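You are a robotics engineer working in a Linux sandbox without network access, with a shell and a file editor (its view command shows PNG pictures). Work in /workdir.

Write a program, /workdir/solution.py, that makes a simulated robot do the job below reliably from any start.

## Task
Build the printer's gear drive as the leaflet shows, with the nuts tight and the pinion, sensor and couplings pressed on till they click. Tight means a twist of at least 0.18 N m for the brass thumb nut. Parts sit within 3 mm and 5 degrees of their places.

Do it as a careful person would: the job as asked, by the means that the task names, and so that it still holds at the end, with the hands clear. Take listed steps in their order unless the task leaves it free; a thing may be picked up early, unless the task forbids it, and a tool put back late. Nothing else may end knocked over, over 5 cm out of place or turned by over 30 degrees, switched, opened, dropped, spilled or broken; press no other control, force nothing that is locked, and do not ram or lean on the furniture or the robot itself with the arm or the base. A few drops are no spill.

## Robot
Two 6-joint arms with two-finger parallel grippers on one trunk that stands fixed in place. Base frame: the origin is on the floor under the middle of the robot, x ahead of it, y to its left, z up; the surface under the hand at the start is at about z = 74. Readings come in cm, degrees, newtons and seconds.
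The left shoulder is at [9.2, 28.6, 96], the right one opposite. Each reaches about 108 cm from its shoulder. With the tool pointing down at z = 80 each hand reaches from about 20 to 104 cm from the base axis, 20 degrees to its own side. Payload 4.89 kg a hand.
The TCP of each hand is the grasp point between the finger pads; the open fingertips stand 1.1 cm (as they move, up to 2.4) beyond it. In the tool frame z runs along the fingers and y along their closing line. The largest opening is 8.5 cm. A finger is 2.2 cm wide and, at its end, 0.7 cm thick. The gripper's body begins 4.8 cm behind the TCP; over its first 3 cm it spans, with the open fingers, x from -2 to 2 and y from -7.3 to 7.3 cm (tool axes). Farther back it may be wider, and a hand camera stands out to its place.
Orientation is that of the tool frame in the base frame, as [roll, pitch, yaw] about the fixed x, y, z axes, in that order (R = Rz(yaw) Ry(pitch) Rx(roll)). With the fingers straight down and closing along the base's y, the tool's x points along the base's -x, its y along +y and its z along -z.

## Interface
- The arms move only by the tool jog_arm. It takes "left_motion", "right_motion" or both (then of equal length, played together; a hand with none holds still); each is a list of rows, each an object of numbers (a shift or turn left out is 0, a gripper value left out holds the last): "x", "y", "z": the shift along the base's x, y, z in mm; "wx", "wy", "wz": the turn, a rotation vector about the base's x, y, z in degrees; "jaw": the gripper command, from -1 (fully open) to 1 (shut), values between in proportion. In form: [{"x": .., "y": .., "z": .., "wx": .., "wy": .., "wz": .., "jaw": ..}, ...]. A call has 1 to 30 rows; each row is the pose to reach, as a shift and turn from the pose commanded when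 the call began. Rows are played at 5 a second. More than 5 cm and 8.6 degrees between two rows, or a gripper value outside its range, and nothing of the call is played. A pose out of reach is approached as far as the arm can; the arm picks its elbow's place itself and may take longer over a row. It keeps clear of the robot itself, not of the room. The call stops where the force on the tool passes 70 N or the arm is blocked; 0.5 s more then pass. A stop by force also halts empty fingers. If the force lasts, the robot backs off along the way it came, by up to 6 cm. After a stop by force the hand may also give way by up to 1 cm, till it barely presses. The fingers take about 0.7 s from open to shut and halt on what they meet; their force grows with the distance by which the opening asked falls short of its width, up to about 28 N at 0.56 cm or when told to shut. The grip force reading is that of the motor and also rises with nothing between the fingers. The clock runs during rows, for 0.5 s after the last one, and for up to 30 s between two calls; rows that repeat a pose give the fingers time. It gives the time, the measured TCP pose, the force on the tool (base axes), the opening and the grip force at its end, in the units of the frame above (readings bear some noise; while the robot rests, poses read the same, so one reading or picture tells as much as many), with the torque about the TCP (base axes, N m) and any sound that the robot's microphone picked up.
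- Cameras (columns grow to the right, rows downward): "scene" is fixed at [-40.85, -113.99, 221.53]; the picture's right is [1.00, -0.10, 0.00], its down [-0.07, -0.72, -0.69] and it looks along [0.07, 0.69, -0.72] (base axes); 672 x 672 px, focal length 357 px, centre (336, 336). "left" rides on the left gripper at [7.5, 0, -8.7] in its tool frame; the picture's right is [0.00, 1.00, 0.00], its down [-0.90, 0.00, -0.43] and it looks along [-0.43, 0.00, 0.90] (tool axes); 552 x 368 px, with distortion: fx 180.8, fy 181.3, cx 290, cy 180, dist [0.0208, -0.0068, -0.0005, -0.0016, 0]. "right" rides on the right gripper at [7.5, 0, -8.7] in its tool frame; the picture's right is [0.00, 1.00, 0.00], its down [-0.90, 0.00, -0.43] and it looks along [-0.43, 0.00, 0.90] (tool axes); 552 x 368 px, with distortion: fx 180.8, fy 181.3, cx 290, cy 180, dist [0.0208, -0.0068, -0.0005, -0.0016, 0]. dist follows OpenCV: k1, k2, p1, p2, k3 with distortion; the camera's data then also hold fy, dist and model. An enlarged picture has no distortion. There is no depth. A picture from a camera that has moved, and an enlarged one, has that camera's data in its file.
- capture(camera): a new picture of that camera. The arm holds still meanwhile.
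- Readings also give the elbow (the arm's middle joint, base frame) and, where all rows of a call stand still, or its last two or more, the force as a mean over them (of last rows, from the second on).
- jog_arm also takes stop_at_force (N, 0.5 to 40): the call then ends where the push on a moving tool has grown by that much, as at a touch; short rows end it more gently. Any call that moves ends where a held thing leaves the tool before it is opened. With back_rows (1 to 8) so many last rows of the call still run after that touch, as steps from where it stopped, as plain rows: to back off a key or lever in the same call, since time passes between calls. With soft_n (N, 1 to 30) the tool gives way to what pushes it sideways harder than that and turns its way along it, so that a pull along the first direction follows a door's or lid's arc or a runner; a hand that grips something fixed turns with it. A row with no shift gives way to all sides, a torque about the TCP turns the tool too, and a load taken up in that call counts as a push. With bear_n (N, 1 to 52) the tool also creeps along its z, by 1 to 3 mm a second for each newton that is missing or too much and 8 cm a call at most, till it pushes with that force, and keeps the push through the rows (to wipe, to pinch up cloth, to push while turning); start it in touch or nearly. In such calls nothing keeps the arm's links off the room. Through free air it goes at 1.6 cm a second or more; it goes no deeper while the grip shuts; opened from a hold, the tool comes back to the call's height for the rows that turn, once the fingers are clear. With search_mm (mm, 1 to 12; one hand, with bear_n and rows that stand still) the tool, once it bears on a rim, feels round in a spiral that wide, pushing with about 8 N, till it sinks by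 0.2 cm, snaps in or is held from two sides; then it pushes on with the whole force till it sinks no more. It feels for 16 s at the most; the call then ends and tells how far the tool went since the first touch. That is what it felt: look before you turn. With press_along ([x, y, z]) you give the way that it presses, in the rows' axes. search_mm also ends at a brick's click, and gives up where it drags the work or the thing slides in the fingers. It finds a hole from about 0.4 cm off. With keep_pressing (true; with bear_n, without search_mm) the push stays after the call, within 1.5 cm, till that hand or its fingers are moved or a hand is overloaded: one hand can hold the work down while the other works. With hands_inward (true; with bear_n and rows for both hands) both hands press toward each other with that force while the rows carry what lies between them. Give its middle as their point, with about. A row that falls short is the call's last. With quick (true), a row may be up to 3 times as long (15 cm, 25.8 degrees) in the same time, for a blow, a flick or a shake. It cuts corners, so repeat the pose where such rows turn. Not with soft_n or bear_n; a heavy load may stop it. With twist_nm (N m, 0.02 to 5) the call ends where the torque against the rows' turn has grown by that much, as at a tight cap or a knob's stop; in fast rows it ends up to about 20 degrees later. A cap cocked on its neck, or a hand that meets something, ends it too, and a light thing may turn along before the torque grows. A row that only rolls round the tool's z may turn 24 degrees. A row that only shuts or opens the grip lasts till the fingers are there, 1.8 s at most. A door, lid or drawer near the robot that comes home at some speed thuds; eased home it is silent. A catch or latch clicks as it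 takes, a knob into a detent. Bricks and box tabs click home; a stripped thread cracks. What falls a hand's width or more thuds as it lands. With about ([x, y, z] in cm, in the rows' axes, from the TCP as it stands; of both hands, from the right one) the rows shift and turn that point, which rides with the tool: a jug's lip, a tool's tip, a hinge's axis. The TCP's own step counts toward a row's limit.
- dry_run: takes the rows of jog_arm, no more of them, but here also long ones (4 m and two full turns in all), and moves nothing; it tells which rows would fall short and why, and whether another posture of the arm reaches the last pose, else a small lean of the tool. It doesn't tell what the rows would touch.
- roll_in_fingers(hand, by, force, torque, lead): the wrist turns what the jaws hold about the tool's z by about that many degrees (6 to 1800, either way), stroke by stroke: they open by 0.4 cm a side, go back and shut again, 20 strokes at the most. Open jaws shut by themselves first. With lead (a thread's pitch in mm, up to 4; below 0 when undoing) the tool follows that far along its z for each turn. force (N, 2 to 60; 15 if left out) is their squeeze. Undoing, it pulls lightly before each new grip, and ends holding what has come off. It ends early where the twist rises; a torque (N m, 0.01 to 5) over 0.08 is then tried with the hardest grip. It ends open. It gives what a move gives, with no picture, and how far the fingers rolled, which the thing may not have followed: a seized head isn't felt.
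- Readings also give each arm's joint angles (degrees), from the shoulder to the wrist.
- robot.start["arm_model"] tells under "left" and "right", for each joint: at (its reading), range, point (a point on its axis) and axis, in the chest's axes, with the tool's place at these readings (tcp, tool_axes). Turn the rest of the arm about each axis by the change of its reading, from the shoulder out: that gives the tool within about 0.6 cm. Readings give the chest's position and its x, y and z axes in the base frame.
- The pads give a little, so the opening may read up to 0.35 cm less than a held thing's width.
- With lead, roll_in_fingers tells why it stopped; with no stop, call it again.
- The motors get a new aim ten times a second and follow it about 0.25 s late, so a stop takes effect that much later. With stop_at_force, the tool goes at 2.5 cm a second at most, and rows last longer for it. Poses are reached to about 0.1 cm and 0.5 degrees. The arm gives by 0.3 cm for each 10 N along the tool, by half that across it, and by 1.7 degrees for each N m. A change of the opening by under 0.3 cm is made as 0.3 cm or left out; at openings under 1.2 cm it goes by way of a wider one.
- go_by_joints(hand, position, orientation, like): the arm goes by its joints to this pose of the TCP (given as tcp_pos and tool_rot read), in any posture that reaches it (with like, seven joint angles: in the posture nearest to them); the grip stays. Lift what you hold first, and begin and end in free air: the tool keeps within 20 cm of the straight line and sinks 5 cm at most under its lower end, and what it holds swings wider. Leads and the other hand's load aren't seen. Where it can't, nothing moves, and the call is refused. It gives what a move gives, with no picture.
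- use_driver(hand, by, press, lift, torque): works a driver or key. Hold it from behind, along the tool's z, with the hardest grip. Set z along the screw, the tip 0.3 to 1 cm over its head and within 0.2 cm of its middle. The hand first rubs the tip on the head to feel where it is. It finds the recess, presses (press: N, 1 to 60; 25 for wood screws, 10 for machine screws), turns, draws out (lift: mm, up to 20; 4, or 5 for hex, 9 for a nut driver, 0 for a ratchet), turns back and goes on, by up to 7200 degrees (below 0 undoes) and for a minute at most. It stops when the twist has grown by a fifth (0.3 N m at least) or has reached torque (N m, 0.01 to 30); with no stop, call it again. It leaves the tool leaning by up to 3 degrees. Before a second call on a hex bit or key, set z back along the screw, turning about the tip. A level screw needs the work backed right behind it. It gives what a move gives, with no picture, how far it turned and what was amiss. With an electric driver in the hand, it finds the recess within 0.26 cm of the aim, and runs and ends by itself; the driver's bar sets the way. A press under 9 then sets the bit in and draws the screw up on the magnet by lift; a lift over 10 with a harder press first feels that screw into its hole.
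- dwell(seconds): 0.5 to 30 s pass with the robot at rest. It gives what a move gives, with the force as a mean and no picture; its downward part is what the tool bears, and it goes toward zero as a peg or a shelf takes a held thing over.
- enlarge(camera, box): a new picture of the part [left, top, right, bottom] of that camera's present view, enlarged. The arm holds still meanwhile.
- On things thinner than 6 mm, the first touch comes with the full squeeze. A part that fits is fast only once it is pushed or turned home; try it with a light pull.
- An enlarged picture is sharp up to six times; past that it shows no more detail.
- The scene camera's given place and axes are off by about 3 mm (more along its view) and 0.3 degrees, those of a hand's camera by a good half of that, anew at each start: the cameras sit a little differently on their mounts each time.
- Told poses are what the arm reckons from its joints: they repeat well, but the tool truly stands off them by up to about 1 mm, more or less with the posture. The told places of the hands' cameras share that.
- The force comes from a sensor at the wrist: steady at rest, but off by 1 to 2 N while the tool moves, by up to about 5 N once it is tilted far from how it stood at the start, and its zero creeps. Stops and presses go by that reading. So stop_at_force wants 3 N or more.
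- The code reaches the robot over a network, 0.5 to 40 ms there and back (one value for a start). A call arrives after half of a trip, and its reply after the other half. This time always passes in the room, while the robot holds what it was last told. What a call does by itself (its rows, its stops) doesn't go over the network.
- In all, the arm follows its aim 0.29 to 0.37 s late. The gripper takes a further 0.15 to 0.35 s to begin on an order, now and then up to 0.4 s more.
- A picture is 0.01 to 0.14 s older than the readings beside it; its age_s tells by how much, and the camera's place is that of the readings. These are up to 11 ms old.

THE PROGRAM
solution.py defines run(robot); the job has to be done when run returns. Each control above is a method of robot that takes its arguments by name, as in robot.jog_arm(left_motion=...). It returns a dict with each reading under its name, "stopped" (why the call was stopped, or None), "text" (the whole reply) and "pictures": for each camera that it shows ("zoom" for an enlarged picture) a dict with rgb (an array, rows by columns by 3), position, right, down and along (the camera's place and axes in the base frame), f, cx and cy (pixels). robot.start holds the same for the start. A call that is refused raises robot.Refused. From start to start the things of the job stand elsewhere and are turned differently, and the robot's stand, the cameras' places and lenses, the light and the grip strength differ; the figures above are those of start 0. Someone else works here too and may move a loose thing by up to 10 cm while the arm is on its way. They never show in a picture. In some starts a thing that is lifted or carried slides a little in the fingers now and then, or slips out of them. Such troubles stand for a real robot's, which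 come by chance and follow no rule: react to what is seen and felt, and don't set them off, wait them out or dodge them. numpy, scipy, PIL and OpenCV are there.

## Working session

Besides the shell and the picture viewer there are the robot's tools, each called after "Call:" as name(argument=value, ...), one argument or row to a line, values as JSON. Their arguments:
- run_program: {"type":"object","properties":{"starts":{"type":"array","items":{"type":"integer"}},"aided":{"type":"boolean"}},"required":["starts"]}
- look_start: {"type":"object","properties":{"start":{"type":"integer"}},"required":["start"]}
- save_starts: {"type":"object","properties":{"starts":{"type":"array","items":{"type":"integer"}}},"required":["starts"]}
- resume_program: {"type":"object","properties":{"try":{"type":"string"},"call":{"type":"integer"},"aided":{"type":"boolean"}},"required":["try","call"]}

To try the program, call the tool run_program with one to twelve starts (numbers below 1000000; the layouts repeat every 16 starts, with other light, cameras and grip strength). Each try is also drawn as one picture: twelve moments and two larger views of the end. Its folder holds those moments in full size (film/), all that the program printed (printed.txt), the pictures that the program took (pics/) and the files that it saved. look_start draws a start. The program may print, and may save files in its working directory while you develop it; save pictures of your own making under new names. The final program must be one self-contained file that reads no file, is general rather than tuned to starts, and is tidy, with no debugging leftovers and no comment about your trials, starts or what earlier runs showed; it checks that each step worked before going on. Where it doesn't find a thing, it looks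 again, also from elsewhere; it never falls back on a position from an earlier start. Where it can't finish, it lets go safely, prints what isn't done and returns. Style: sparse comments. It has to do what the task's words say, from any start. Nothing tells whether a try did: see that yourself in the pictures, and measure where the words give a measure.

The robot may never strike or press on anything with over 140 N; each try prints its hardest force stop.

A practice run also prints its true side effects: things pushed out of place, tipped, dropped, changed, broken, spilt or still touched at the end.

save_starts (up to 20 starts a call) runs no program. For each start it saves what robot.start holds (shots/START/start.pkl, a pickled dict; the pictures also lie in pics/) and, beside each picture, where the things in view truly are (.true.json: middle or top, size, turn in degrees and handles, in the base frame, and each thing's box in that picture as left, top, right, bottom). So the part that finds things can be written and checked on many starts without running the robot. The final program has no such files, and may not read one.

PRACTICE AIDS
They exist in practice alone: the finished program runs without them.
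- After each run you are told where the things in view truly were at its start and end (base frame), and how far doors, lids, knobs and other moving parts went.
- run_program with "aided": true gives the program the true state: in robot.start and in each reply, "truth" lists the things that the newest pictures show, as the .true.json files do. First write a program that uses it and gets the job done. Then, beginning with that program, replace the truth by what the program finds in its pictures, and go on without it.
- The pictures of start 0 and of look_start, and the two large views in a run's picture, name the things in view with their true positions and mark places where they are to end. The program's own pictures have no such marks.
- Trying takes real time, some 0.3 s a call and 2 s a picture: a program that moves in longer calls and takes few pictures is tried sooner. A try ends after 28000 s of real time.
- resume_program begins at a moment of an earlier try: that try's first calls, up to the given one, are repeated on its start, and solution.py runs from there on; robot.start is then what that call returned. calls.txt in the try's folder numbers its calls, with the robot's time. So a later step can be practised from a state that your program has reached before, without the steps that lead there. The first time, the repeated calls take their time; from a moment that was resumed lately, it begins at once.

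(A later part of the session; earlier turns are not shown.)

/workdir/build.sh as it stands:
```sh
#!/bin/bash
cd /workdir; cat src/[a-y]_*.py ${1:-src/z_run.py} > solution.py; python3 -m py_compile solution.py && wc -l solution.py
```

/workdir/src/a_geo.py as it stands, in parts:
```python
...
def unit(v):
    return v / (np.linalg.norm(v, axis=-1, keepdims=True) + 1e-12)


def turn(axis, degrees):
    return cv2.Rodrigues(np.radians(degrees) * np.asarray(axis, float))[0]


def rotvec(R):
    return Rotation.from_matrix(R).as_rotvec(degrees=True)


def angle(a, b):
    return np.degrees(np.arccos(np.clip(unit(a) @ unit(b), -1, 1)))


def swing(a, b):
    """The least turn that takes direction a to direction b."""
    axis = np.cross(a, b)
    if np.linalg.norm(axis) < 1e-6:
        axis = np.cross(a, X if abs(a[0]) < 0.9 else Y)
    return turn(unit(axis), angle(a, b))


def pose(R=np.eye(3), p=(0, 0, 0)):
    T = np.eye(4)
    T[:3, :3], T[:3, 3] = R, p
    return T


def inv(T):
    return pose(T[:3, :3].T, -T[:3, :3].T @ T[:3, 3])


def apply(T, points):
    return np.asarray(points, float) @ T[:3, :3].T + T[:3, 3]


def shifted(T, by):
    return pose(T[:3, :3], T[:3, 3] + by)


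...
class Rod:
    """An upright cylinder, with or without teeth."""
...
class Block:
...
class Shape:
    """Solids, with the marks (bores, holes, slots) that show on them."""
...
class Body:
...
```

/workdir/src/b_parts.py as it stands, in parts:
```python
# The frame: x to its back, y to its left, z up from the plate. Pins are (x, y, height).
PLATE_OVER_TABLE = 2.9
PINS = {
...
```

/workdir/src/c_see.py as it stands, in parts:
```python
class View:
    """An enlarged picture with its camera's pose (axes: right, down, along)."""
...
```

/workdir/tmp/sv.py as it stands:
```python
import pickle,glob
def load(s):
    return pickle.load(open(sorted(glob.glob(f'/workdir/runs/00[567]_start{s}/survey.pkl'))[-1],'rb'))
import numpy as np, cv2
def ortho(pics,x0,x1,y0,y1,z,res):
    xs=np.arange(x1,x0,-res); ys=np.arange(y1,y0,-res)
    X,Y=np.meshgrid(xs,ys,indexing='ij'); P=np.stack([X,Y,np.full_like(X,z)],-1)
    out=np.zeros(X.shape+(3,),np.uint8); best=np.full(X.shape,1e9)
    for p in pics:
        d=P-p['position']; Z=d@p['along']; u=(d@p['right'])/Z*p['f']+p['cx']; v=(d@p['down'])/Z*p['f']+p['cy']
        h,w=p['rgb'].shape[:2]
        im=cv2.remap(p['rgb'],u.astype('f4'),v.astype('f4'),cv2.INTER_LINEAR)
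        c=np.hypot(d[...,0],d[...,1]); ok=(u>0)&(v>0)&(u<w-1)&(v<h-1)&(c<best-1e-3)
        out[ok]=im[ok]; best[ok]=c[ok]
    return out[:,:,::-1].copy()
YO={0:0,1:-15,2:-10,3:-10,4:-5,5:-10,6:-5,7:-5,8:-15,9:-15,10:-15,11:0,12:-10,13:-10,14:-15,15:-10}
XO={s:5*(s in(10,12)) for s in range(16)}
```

```bash
cd /workdir && cp src/d_hand.py tmp/old_hand.py && python3 - <<'EOF'
s=open('src/a_geo.py').read()
s=s.replace('''def turn(axis, degrees):''','''def dot(a, b):
    return (a * b).sum(-1)


def turn(axis, degrees):''')
s=s.replace('''    return np.degrees(np.arccos(np.clip(unit(a) @ unit(b), -1, 1)))''','''    return np.degrees(np.arccos(np.clip(dot(unit(a), unit(b)), -1, 1)))''')
open('src/a_geo.py','w').write(s)
s=open('src/b_parts.py').read()
s=s.replace('PLATE_OVER_TABLE = 2.9','TABLE = 74.0\nPLATE = TABLE + 3.0')
open('src/b_parts.py','w').write(s)
EOF
cat > src/d_hand.py <<'EOF'


DOWN = np.diag([-1.0, 1.0, -1.0])
MOUNT = pose(turn(Y, -25.45) @ turn(Z, 90), (7.5, 0, -8.7))


def tip_reach(width):
    """How far the fingertips stand beyond the TCP: they swing out on their links as they shut."""
    return 1.1 + 0.935 * (np.sqrt(5.715 ** 2 - (width / 2 - 0.49) ** 2) - 4.3)


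def finger_blocks(width):
    tip, w = tip_reach(width), width / 2
    return [block for s in (-1, 1) for block in (Block(-1.1, 1.1, s * w, s * (w + 0.7), tip - 3.8, tip),
                                                 Block(-0.8, 0.8, s * (w + 0.7), s * (w + 1.35), tip - 3.8, tip - 0.6))]


def link_blocks(width):
    tip, w = tip_reach(width), width / 2
    return [block for s in (-1, 1) for block in (Block(-1.4, 1.4, s * w, s * (w + 3.0), tip - 5.6, tip - 3.8),
                                                 Block(-1.9, 1.9, s * min(w, 1.5), s * (6.2 + 0.26 * w), -7.8, tip - 5.6))]


PALM = [Block(-2, 2, -4.3, 4.3, -8.5, -4.8), Rod(3.9, -19, -8.3), Block(-5.8, -3.7, -1.8, 1.8, -11.4, -7.4),
        Block(3.7, 9.6, -2.2, 2.2, -11.8, -7.6)]


class Hand:
    def __init__(self, robot, side):
        self.robot, self.side = robot, side
        self.sign = 1 if side == "left" else -1
        model = robot.start["arm_model"][side]
        used = [i for i, axis in enumerate(model["axis"]) if any(axis)]
        points, axes = np.array(model["point"])[used], unit(np.array(model["axis"])[used])
        self.shoulder = points[0] + robot.start["chest position"]
        self.upper, self.fore = (np.linalg.norm(np.cross(points[i + 1] - points[i], axes[1])) for i in (1, 2))
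        self.aside = (points[4] - points[0]) @ axes[1]
        self.neck = abs((points[5] - points[4]) @ axes[4])
        self.length = abs((model["tcp"] - points[4]) @ axes[5])
        self.mount, self.offset = MOUNT, np.zeros(3)
        self.note(robot.start)

    def note(self, reply):
        def get(name):
            return np.array(reply[f"{self.side}_{name}"])

        self.T = pose(Rotation.from_euler("xyz", get("tool_rot"), degrees=True).as_matrix(), get("tcp_pos") + self.offset)
        self.width, self.force = float(get("width")), get("force")
        self.reply = reply
        return reply

    def posture(self, T):
        """For tool poses: the elbow's bend, the wrist's side lean and roll, and the middles of the wrist's housings."""
        x, z = T[..., :3, 0], T[..., :3, 2]
        wrist = T[..., :3, 3] - self.length * z - self.shoulder
        heading = np.arctan2(wrist[..., 1], wrist[..., 0]) - np.arcsin(self.aside / np.hypot(wrist[..., 0], wrist[..., 1]))
        across = np.stack([-np.sin(heading), np.cos(heading), 0 * heading], -1)
        neck = unit(np.cross(z, across))
        knuckle = wrist - self.neck * neck
        span = dot(knuckle, knuckle) - self.aside ** 2
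        bend = np.arccos(np.clip((span - self.upper ** 2 - self.fore ** 2) / (2 * self.upper * self.fore), -1, 1))
        roll = np.arctan2(-dot(x, np.cross(z, neck)), -dot(x, neck))
        housings = np.stack([wrist, knuckle, knuckle - self.aside * across], -2) + self.shoulder
        return np.degrees(bend), 90 - angle(z, across), np.degrees(roll), housings

    def strain(self, T):
        """0 for an easy pose, more toward the arm's limits, infinite past them."""
        bend, lean, roll, _ = self.posture(T)
        fine = (bend > 22) & (bend < 140) & (abs(lean) < 58) & (abs(roll) < 165) & (self.sign * T[..., 1, 3] > -26)
        return np.where(fine, np.maximum(0, 40 - bend) / 18 + (roll / 180) ** 2, np.inf)

    def between(self, start, end, step):
        """Poses along the straight way, with the wrist rolling within its range."""
        way, sweep = end[:3, 3] - start[:3, 3], rotvec(swing(start[:3, 2], end[:3, 2]))
        first, last = self.posture(np.array([start, end]))[2]

        def at(share):
            T = pose(turn(sweep, share) @ start[:3, :3], start[:3, 3] + share * way)
            return T @ pose(turn(Z, first + share * (last - first) - self.posture(T)[2]))

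        n = max(1, int(np.ceil(np.linalg.norm(way) / step)))
        while True:
            poses = [at(share) for share in np.linspace(0, 1, n + 1)]
            most = max(np.linalg.norm(rotvec(a[:3, :3] @ b[:3, :3].T)) for a, b in zip(poses, poses[1:]))
            if most < 8:
                return poses[1:]
            n = int(np.ceil(n * most / 7.8))

    def jog(self, poses, width=None, **options):
        jaw = {} if width is None else {"jaw": float(np.clip(1 - width / 4.27, -1, 1))}
        rows = []
        for T in poses:
            change = np.r_[10 * (T[:3, 3] - self.T[:3, 3]), rotvec(T[:3, :3] @ self.T[:3, :3].T)]
            rows.append(dict(zip(("x", "y", "z", "wx", "wy", "wz"), change.round(3).tolist()), **jaw))
        return self.note(self.robot.jog_arm(**{self.side + "_motion": rows}, **options))

    def move(self, *stops, width=None, step=4.0, **options):
        """Goes straight from pose to pose; false if something stopped it."""
        poses = [T for start, end in zip((self.T,) + stops, stops) for T in self.between(start, end, step)] + [stops[-1]]
        return not any(self.jog(poses[i:i + 30], width, **options)["stopped"] for i in range(0, len(poses), 30))

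    def grip(self, width):
        return self.jog([self.T] * 3, width)

    def look(self, point, span):
        """An enlarged picture that shows about span cm round the point."""
        d = apply(inv(self.T @ self.mount), point)
        lens = self.robot.start["pictures"][self.side]
        size = np.array(lens["rgb"].shape[1::-1])
        depth = max(d[2], 1.0)
        half = np.clip(lens["f"] * span / depth * np.linalg.norm(d) / depth / size[1], 1 / 6, 1) * size / 2
        middle = np.clip(d[:2] / depth * lens["f"] + [lens["cx"], lens["cy"]], half, size - half)
        box = np.r_[middle - half, middle + half].round().astype(int).tolist()
        picture = self.robot.enlarge(camera=self.side, box=box)["pictures"]["zoom"]
        gripper = Body(Shape(finger_blocks(self.width) + link_blocks(self.width) + PALM[:1]), self.T)
        return View(picture, self.T @ self.mount, [gripper])
EOF
cd tmp; python3 - <<'EOF'
from dev import *
st=pickle.load(open('../shots/0/start.pkl','rb'))
class Rb: start=st
H={s:Hand(Rb,s) for s in('left','right')}
print({k:v for k,v in vars(H['left']).items() if k in('shoulder','upper','fore','aside','neck','length')})
F,out=pickle.load(open(f'../runs/009_start5/cal.pkl','rb'))
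for o in out: print(o[0],o[1],np.array(H[o[0]].posture(o[2])[:3]),o[5][[2,4,5]])
h=H['left']; e=pose(turn(Z,170)@turn(Y,30)@DOWN,(70,10,90)); P=h.between(h.T,e,4); print(len(P),abs(P[-1]-e).max())
for s in range(16):
    st=pickle.load(open(f'../shots/{s}/start.pkl','rb')); print(s,st['chest position'],st['left_tcp_pos'],st['right_tcp_pos'],st['left_tool_rot'],st['right_tool_rot'])
print(tip_reach(0),tip_reach(1.2),tip_reach(2.6),tip_reach(8.5))
EOF
```

```text
{'shoulder': array([ 6.01, 42.  , 95.99]), 'upper': np.float64(42.49775338812092), 'fore': np.float64(39.196762620091526), 'aside': np.float64(-13.401097395726069), 'neck': np.float64(9.998302515761674), 'length': np.float64(24.204415490335794)}
left (0, 20, 0) [ 64.493   8.026 -22.647] [64.5 98.  22.7]
left (45, 0, 0) [ 26.402   0.314 -64.488] [26.4 90.3 64.5]
left (90, 0, 0) [  35.981   -0.029 -109.224] [ 36.   90.  109.2]
left (45, 15, 0) [ 39.87   14.013 -70.08 ] [ 39.9 104.1  70.1]
left (0, 0, -20) [ 47.942 -19.52  -12.24 ] [47.9 70.5 12.2]
left (-45, 15, 0) [58.416 -6.534 25.311] [ 58.4  83.4 -25.3]
left (-90, 0, 0) [22.612 -0.038 67.603] [ 22.6  90.  -67.6]
left (0, 10, 0) [ 46.769   3.785 -21.467] [46.9 93.8 21.5]
right (0, 0, 0) [24.063  0.032 18.744] [24.  90.  18.7]
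right (0, 20, 0) [68.383 -7.558 20.595] [68.3 97.5 20.6]
right (45, 0, 0) [ 23.155  -0.272 -24.962] [ 23.1  90.3 -25. ]
right (90, 0, 0) [ 30.324  -0.058 -69.036] [ 30.3  90.1 -69.1]
right (45, 15, 0) [ 62.012   7.259 -27.632] [ 62.1  82.7 -27.6]
right (0, 0, 20) [50.791 19.54  10.794] [50.7 70.4 10.8]
right (-45, 15, 0) [ 44.889 -13.702  68.331] [ 44.9 103.7  68.4]
right (-45, 0, 0) [33.214  0.046 62.724] [33.1 89.9 62.7]
right (-90, 0, 0) [ 40.979  -0.095 107.675] [ 41.   90.1 107.6]
right (0, 10, 0) [50.895 -3.455 19.879] [50.9 93.4 19.9]
26 2.093158979477039e-12
0 [0.01, -0.0, 95.99] [48.83, 38.25, 107.72] [55.74, -5.98, 104.31] [180.0, 0.0, 180.0] [180.0, 0.0, -180.0]
1 [-0.01, -0.01, 95.98] [62.21, 24.15, 100.9] [58.28, -30.89, 104.03] [-180.0, -0.1, -180.0] [180.0, 0.0, -180.0]
2 [0.01, -0.01, 95.99] [59.1, 26.58, 103.95] [66.46, -30.13, 100.28] [-180.0, 0.1, -179.9] [180.0, 0.1, 180.0]
3 [0.01, 0.03, 95.99] [59.6, 38.73, 106.57] [63.04, -16.57, 105.11] [180.0, 0.0, -180.0] [180.0, 0.0, 180.0]
4 [-0.02, -0.01, 95.99] [53.2, 30.85, 101.13] [60.51, -11.53, 104.1] [180.0, 0.0, -180.0] [-180.0, 0.0, 180.0]
5 [-0.01, -0.01, 96.0] [63.53, 30.32, 99.87] [56.86, -20.85, 102.58] [-180.0, 0.0, 180.0] [180.0, -0.1, 179.9]
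6 [0.01, 0.0, 96.0] [50.81, 33.4, 108.73] [60.6, -25.92, 99.66] [180.0, 0.0, -180.0] [-180.0, 0.0, 180.0]
7 [0.01, 0.02, 96.01] [50.23, 35.01, 103.38] [59.46, -17.52, 104.18] [-180.0, 0.1, 180.0] [180.0, -0.1, 179.9]
8 [-0.0, -0.01, 96.0] [57.3, 21.87, 102.04] [56.76, -23.2, 107.26] [180.0, 0.0, -180.0] [180.0, 0.0, 179.9]
9 [0.01, 0.03, 96.0] [52.65, 19.2, 106.3] [55.68, -20.21, 103.68] [180.0, 0.0, 180.0] [180.0, -0.1, -180.0]
10 [0.0, 0.01, 96.01] [67.26, 20.52, 100.08] [67.96, -29.51, 100.62] [180.0, 0.0, -179.9] [-180.0, 0.0, 180.0]
11 [-0.01, -0.01, 96.01] [58.06, 46.86, 104.79] [54.16, -14.07, 109.49] [-180.0, -0.1, -180.0] [-180.0, -0.1, -179.9]
12 [0.01, -0.01, 96.01] [51.0, 23.36, 110.58] [53.11, -17.97, 100.39] [180.0, 0.1, -179.9] [-180.0, 0.0, -180.0]
13 [-0.01, -0.01, 95.99] [57.98, 29.35, 110.3] [64.66, -18.44, 103.68] [-180.0, 0.0, 180.0] [-180.0, 0.1, 179.9]
14 [-0.01, -0.0, 96.0] [54.21, 14.34, 104.45] [57.22, -31.88, 100.93] [-180.0, 0.1, -179.9] [-180.0, 0.0, 180.0]
15 [0.01, -0.0, 95.98] [67.75, 27.13, 101.96] [53.06, -18.04, 108.93] [180.0, 0.0, 180.0] [-180.0, 0.0, 180.0]
2.4033480447064797 2.4220351007854886 2.369082252231739 1.1036540807510093
```

```bash
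cd /workdir && python3 - <<'EOF'
import sys; sys.path.insert(0,'tmp')
from sv import *
D={}
for s in range(16):
    o,t=load(s); L=[]; seen=set()
    parts=[x for x in t if max(x['size'])<6]
    names=[x['name'] for x in parts]
    print(s,len(parts),[(x['name'].split()[-1 if 'gear' not in x['name'] else 0],x['centre'][:2],x['tilt']) for x in parts if x['tilt']>5])
    for x in parts:
        if x['tilt']>10 or 'sleeve' in x['name'] or (x['name'] in('drive coupling','brass thumb nut','idler gear','speed sensor') and x['name'] not in seen): L.append(x['centre']); seen.add(x['name'])
    D[s]=sorted(L,key=lambda c:-c[1])
open('tmp/e4.py','w').write('''

import pickle, os
CLOSE=%r
YO=%r
'''%(D,YO)+r'''
def viewpoint(h, point, dist, yaw=None):
    out = unit((point - h.shoulder) * [1, 1, 0]); best = (np.inf, None)
    for t in (0, 12, 24, 36):
        for psi in ((yaw,) if yaw is not None else (0, 30, -30)):
            R = turn(np.cross(out, Z), t) @ turn(Z, psi) @ swing(X, out) @ DOWN
            for b in (0, 10, 20):
                ray = R @ turn(Y, -b) @ Z
                T = pose(R, point - ray * dist - R @ MOUNT[:3, 3])
                c = angle(ray, -Z) / 30 + h.strain(T) + t / 100 + 100 * (T[0, 3] > 94 + 4 * (point[0] > 95 and False))
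                if c < best[0]: best = (c, T)
    return best[1] if best[0] < 50 else None
def run(robot):
    s = int(os.getcwd().split("start")[-1]); lay = s % 16
    L, Rr = Hand(robot, "left"), Hand(robot, "right")
    F = np.array([81.9 + 5 * (lay in (10, 12)), 8.7 + YO[lay], 77.0])
    out = []
    def shot(h, tag, p, span):
        v = h.look(np.array(p, float), span); out.append((h.side, tag, p, h.T, h.width, dict(rgb=v.rgb, f=v.f, cx=v.centre[0] + .5, cy=v.centre[1] + .5)))
    park = lambda h: h.move(pose(DOWN, (48, h.sign * 52, 105)))
    park(Rr)
    for h in (L, Rr):
        h.move(pose(DOWN, (82, 0, 103)), width=0); shot(h, "first", (82, 0, 76), 38)
        T = pose(DOWN, F + [-6.1, 5 * h.sign, 2.4 + .8]); print(h.strain(T))
        h.move(shifted(T, Z * 5), T); h.move(shifted(T, -Z * 1.6), step=.15, stop_at_force=3); out.append((h.side, "touch", h.T[2, 3] - 2.4, h.T)); print(h.side, h.T[:3, 3] - T[:3, 3])
        h.move(shifted(T, Z * 6), width=8.5)
        for yaw in (-75, 0, 75):
            T = viewpoint(h, F, 24, yaw); h.move(T); shot(h, "cal", F, 22); print((h.T[:3, 3] - T[:3, 3]).round(2), rotvec(h.T[:3, :3] @ T[:3, :3].T).round(1))
        for x, y in ((90, 15), (90, 45), (62, 45), (62, 15)):
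            T = pose(DOWN, (min(84, x + 5), y * h.sign, 102)); h.move(T); shot(h, "survey", (x, y * h.sign, 74), 33); print((h.T[:3, 3] - T[:3, 3]).round(2), rotvec(h.T[:3, :3] @ T[:3, :3].T).round(1))
        for c in CLOSE[lay]:
            if (c[1] > F[1]) == (h is L):
                T = viewpoint(h, np.array(c), 20)
                if T is None: print("no view", c); continue
                h.move(T, width=4); shot(h, "close", c, 10)
        park(h)
        if lay in (0, 1):
            rng = np.random.default_rng(lay); res = []
            while len(res) < 120:
                a = rng.uniform(0, 360); T = pose(turn([np.cos(a), np.sin(a), 0], rng.uniform(25, 65)) @ turn(Z, rng.uniform(-180, 180)) @ DOWN, (rng.uniform(50, 100), h.sign * rng.uniform(-26, 52), rng.uniform(77, 88)))
                if not np.isfinite(h.strain(T)): continue
                P = h.between(h.T, T, 4); P = P[::-4][::-1]
                rows = [dict(zip(("x", "y", "z", "wx", "wy", "wz"), np.r_[10 * (Q[:3, 3] - h.T[:3, 3]), rotvec(Q[:3, :3] @ h.T[:3, :3].T)].tolist())) for Q in P]
                try: r = robot.dry_run(**{h.side + "_motion": rows}); r.pop("pictures", None)
                except robot.Refused as e: r = dict(text="REFUSED " + str(e))
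                res.append((T, len(P), r))
            out.append((h.side, "dry", res))
    pickle.dump(out, open("survey2.pkl", "wb"))
''')
EOF
./build.sh tmp/e4.py
```

```text
0 19 [('idler', [69.8, 53.0], 13), ('pinion', [82.4, -35.3], 97), ('sensor', [77.4, -35.1], 109)]
1 16 []
2 17 [('bridge', [74.3, 36.7], 8), ('reduction', [94.6, 30.2], 14), ('sleeve', [88.4, -16.1], 90), ('pinion', [81.7, -44.6], 97)]
3 18 [('fuser', [91.7, 11.2], 133), ('pinion', [78.0, -40.5], 90)]
4 16 [('sleeve', [77.7, -41.5], 90)]
5 15 [('sleeve', [81.3, -15.0], 90), ('sleeve', [78.1, -46.9], 90)]
6 19 [('step', [89.8, 47.4], 16), ('reduction', [71.4, 47.7], 11), ('pinion', [72.7, -32.8], 90), ('sensor', [74.0, -37.9], 90)]
7 19 [('idler', [80.2, 47.9], 13), ('pinion', [85.9, -15.9], 90), ('sensor', [73.0, -34.5], 90)]
8 16 [('clutch', [67.5, 26.1], 90), ('nut', [68.0, -47.9], 30)]
9 16 [('main', [83.2, 37.4], 14), ('relay', [79.8, 15.4], 6), ('sleeve', [85.0, -19.7], 90), ('pinion', [78.7, -40.7], 90)]
10 17 [('idler', [99.4, 28.7], 21), ('fuser', [82.3, 38.0], 49)]
11 16 []
12 17 [('idler', [100.1, 38.3], 13), ('fuser', [85.2, 45.1], 133), ('sleeve', [89.9, -15.0], 90)]
13 16 [('idler', [88.7, 43.0], 13)]
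14 15 [('relay', [89.9, 16.0], 8), ('fuser', [99.0, 7.5], 131)]
15 17 [('idler', [94.7, 39.9], 17), ('reduction', [94.5, 28.0], 14), ('pinion', [72.8, -43.8], 97)]
544 solution.py
```

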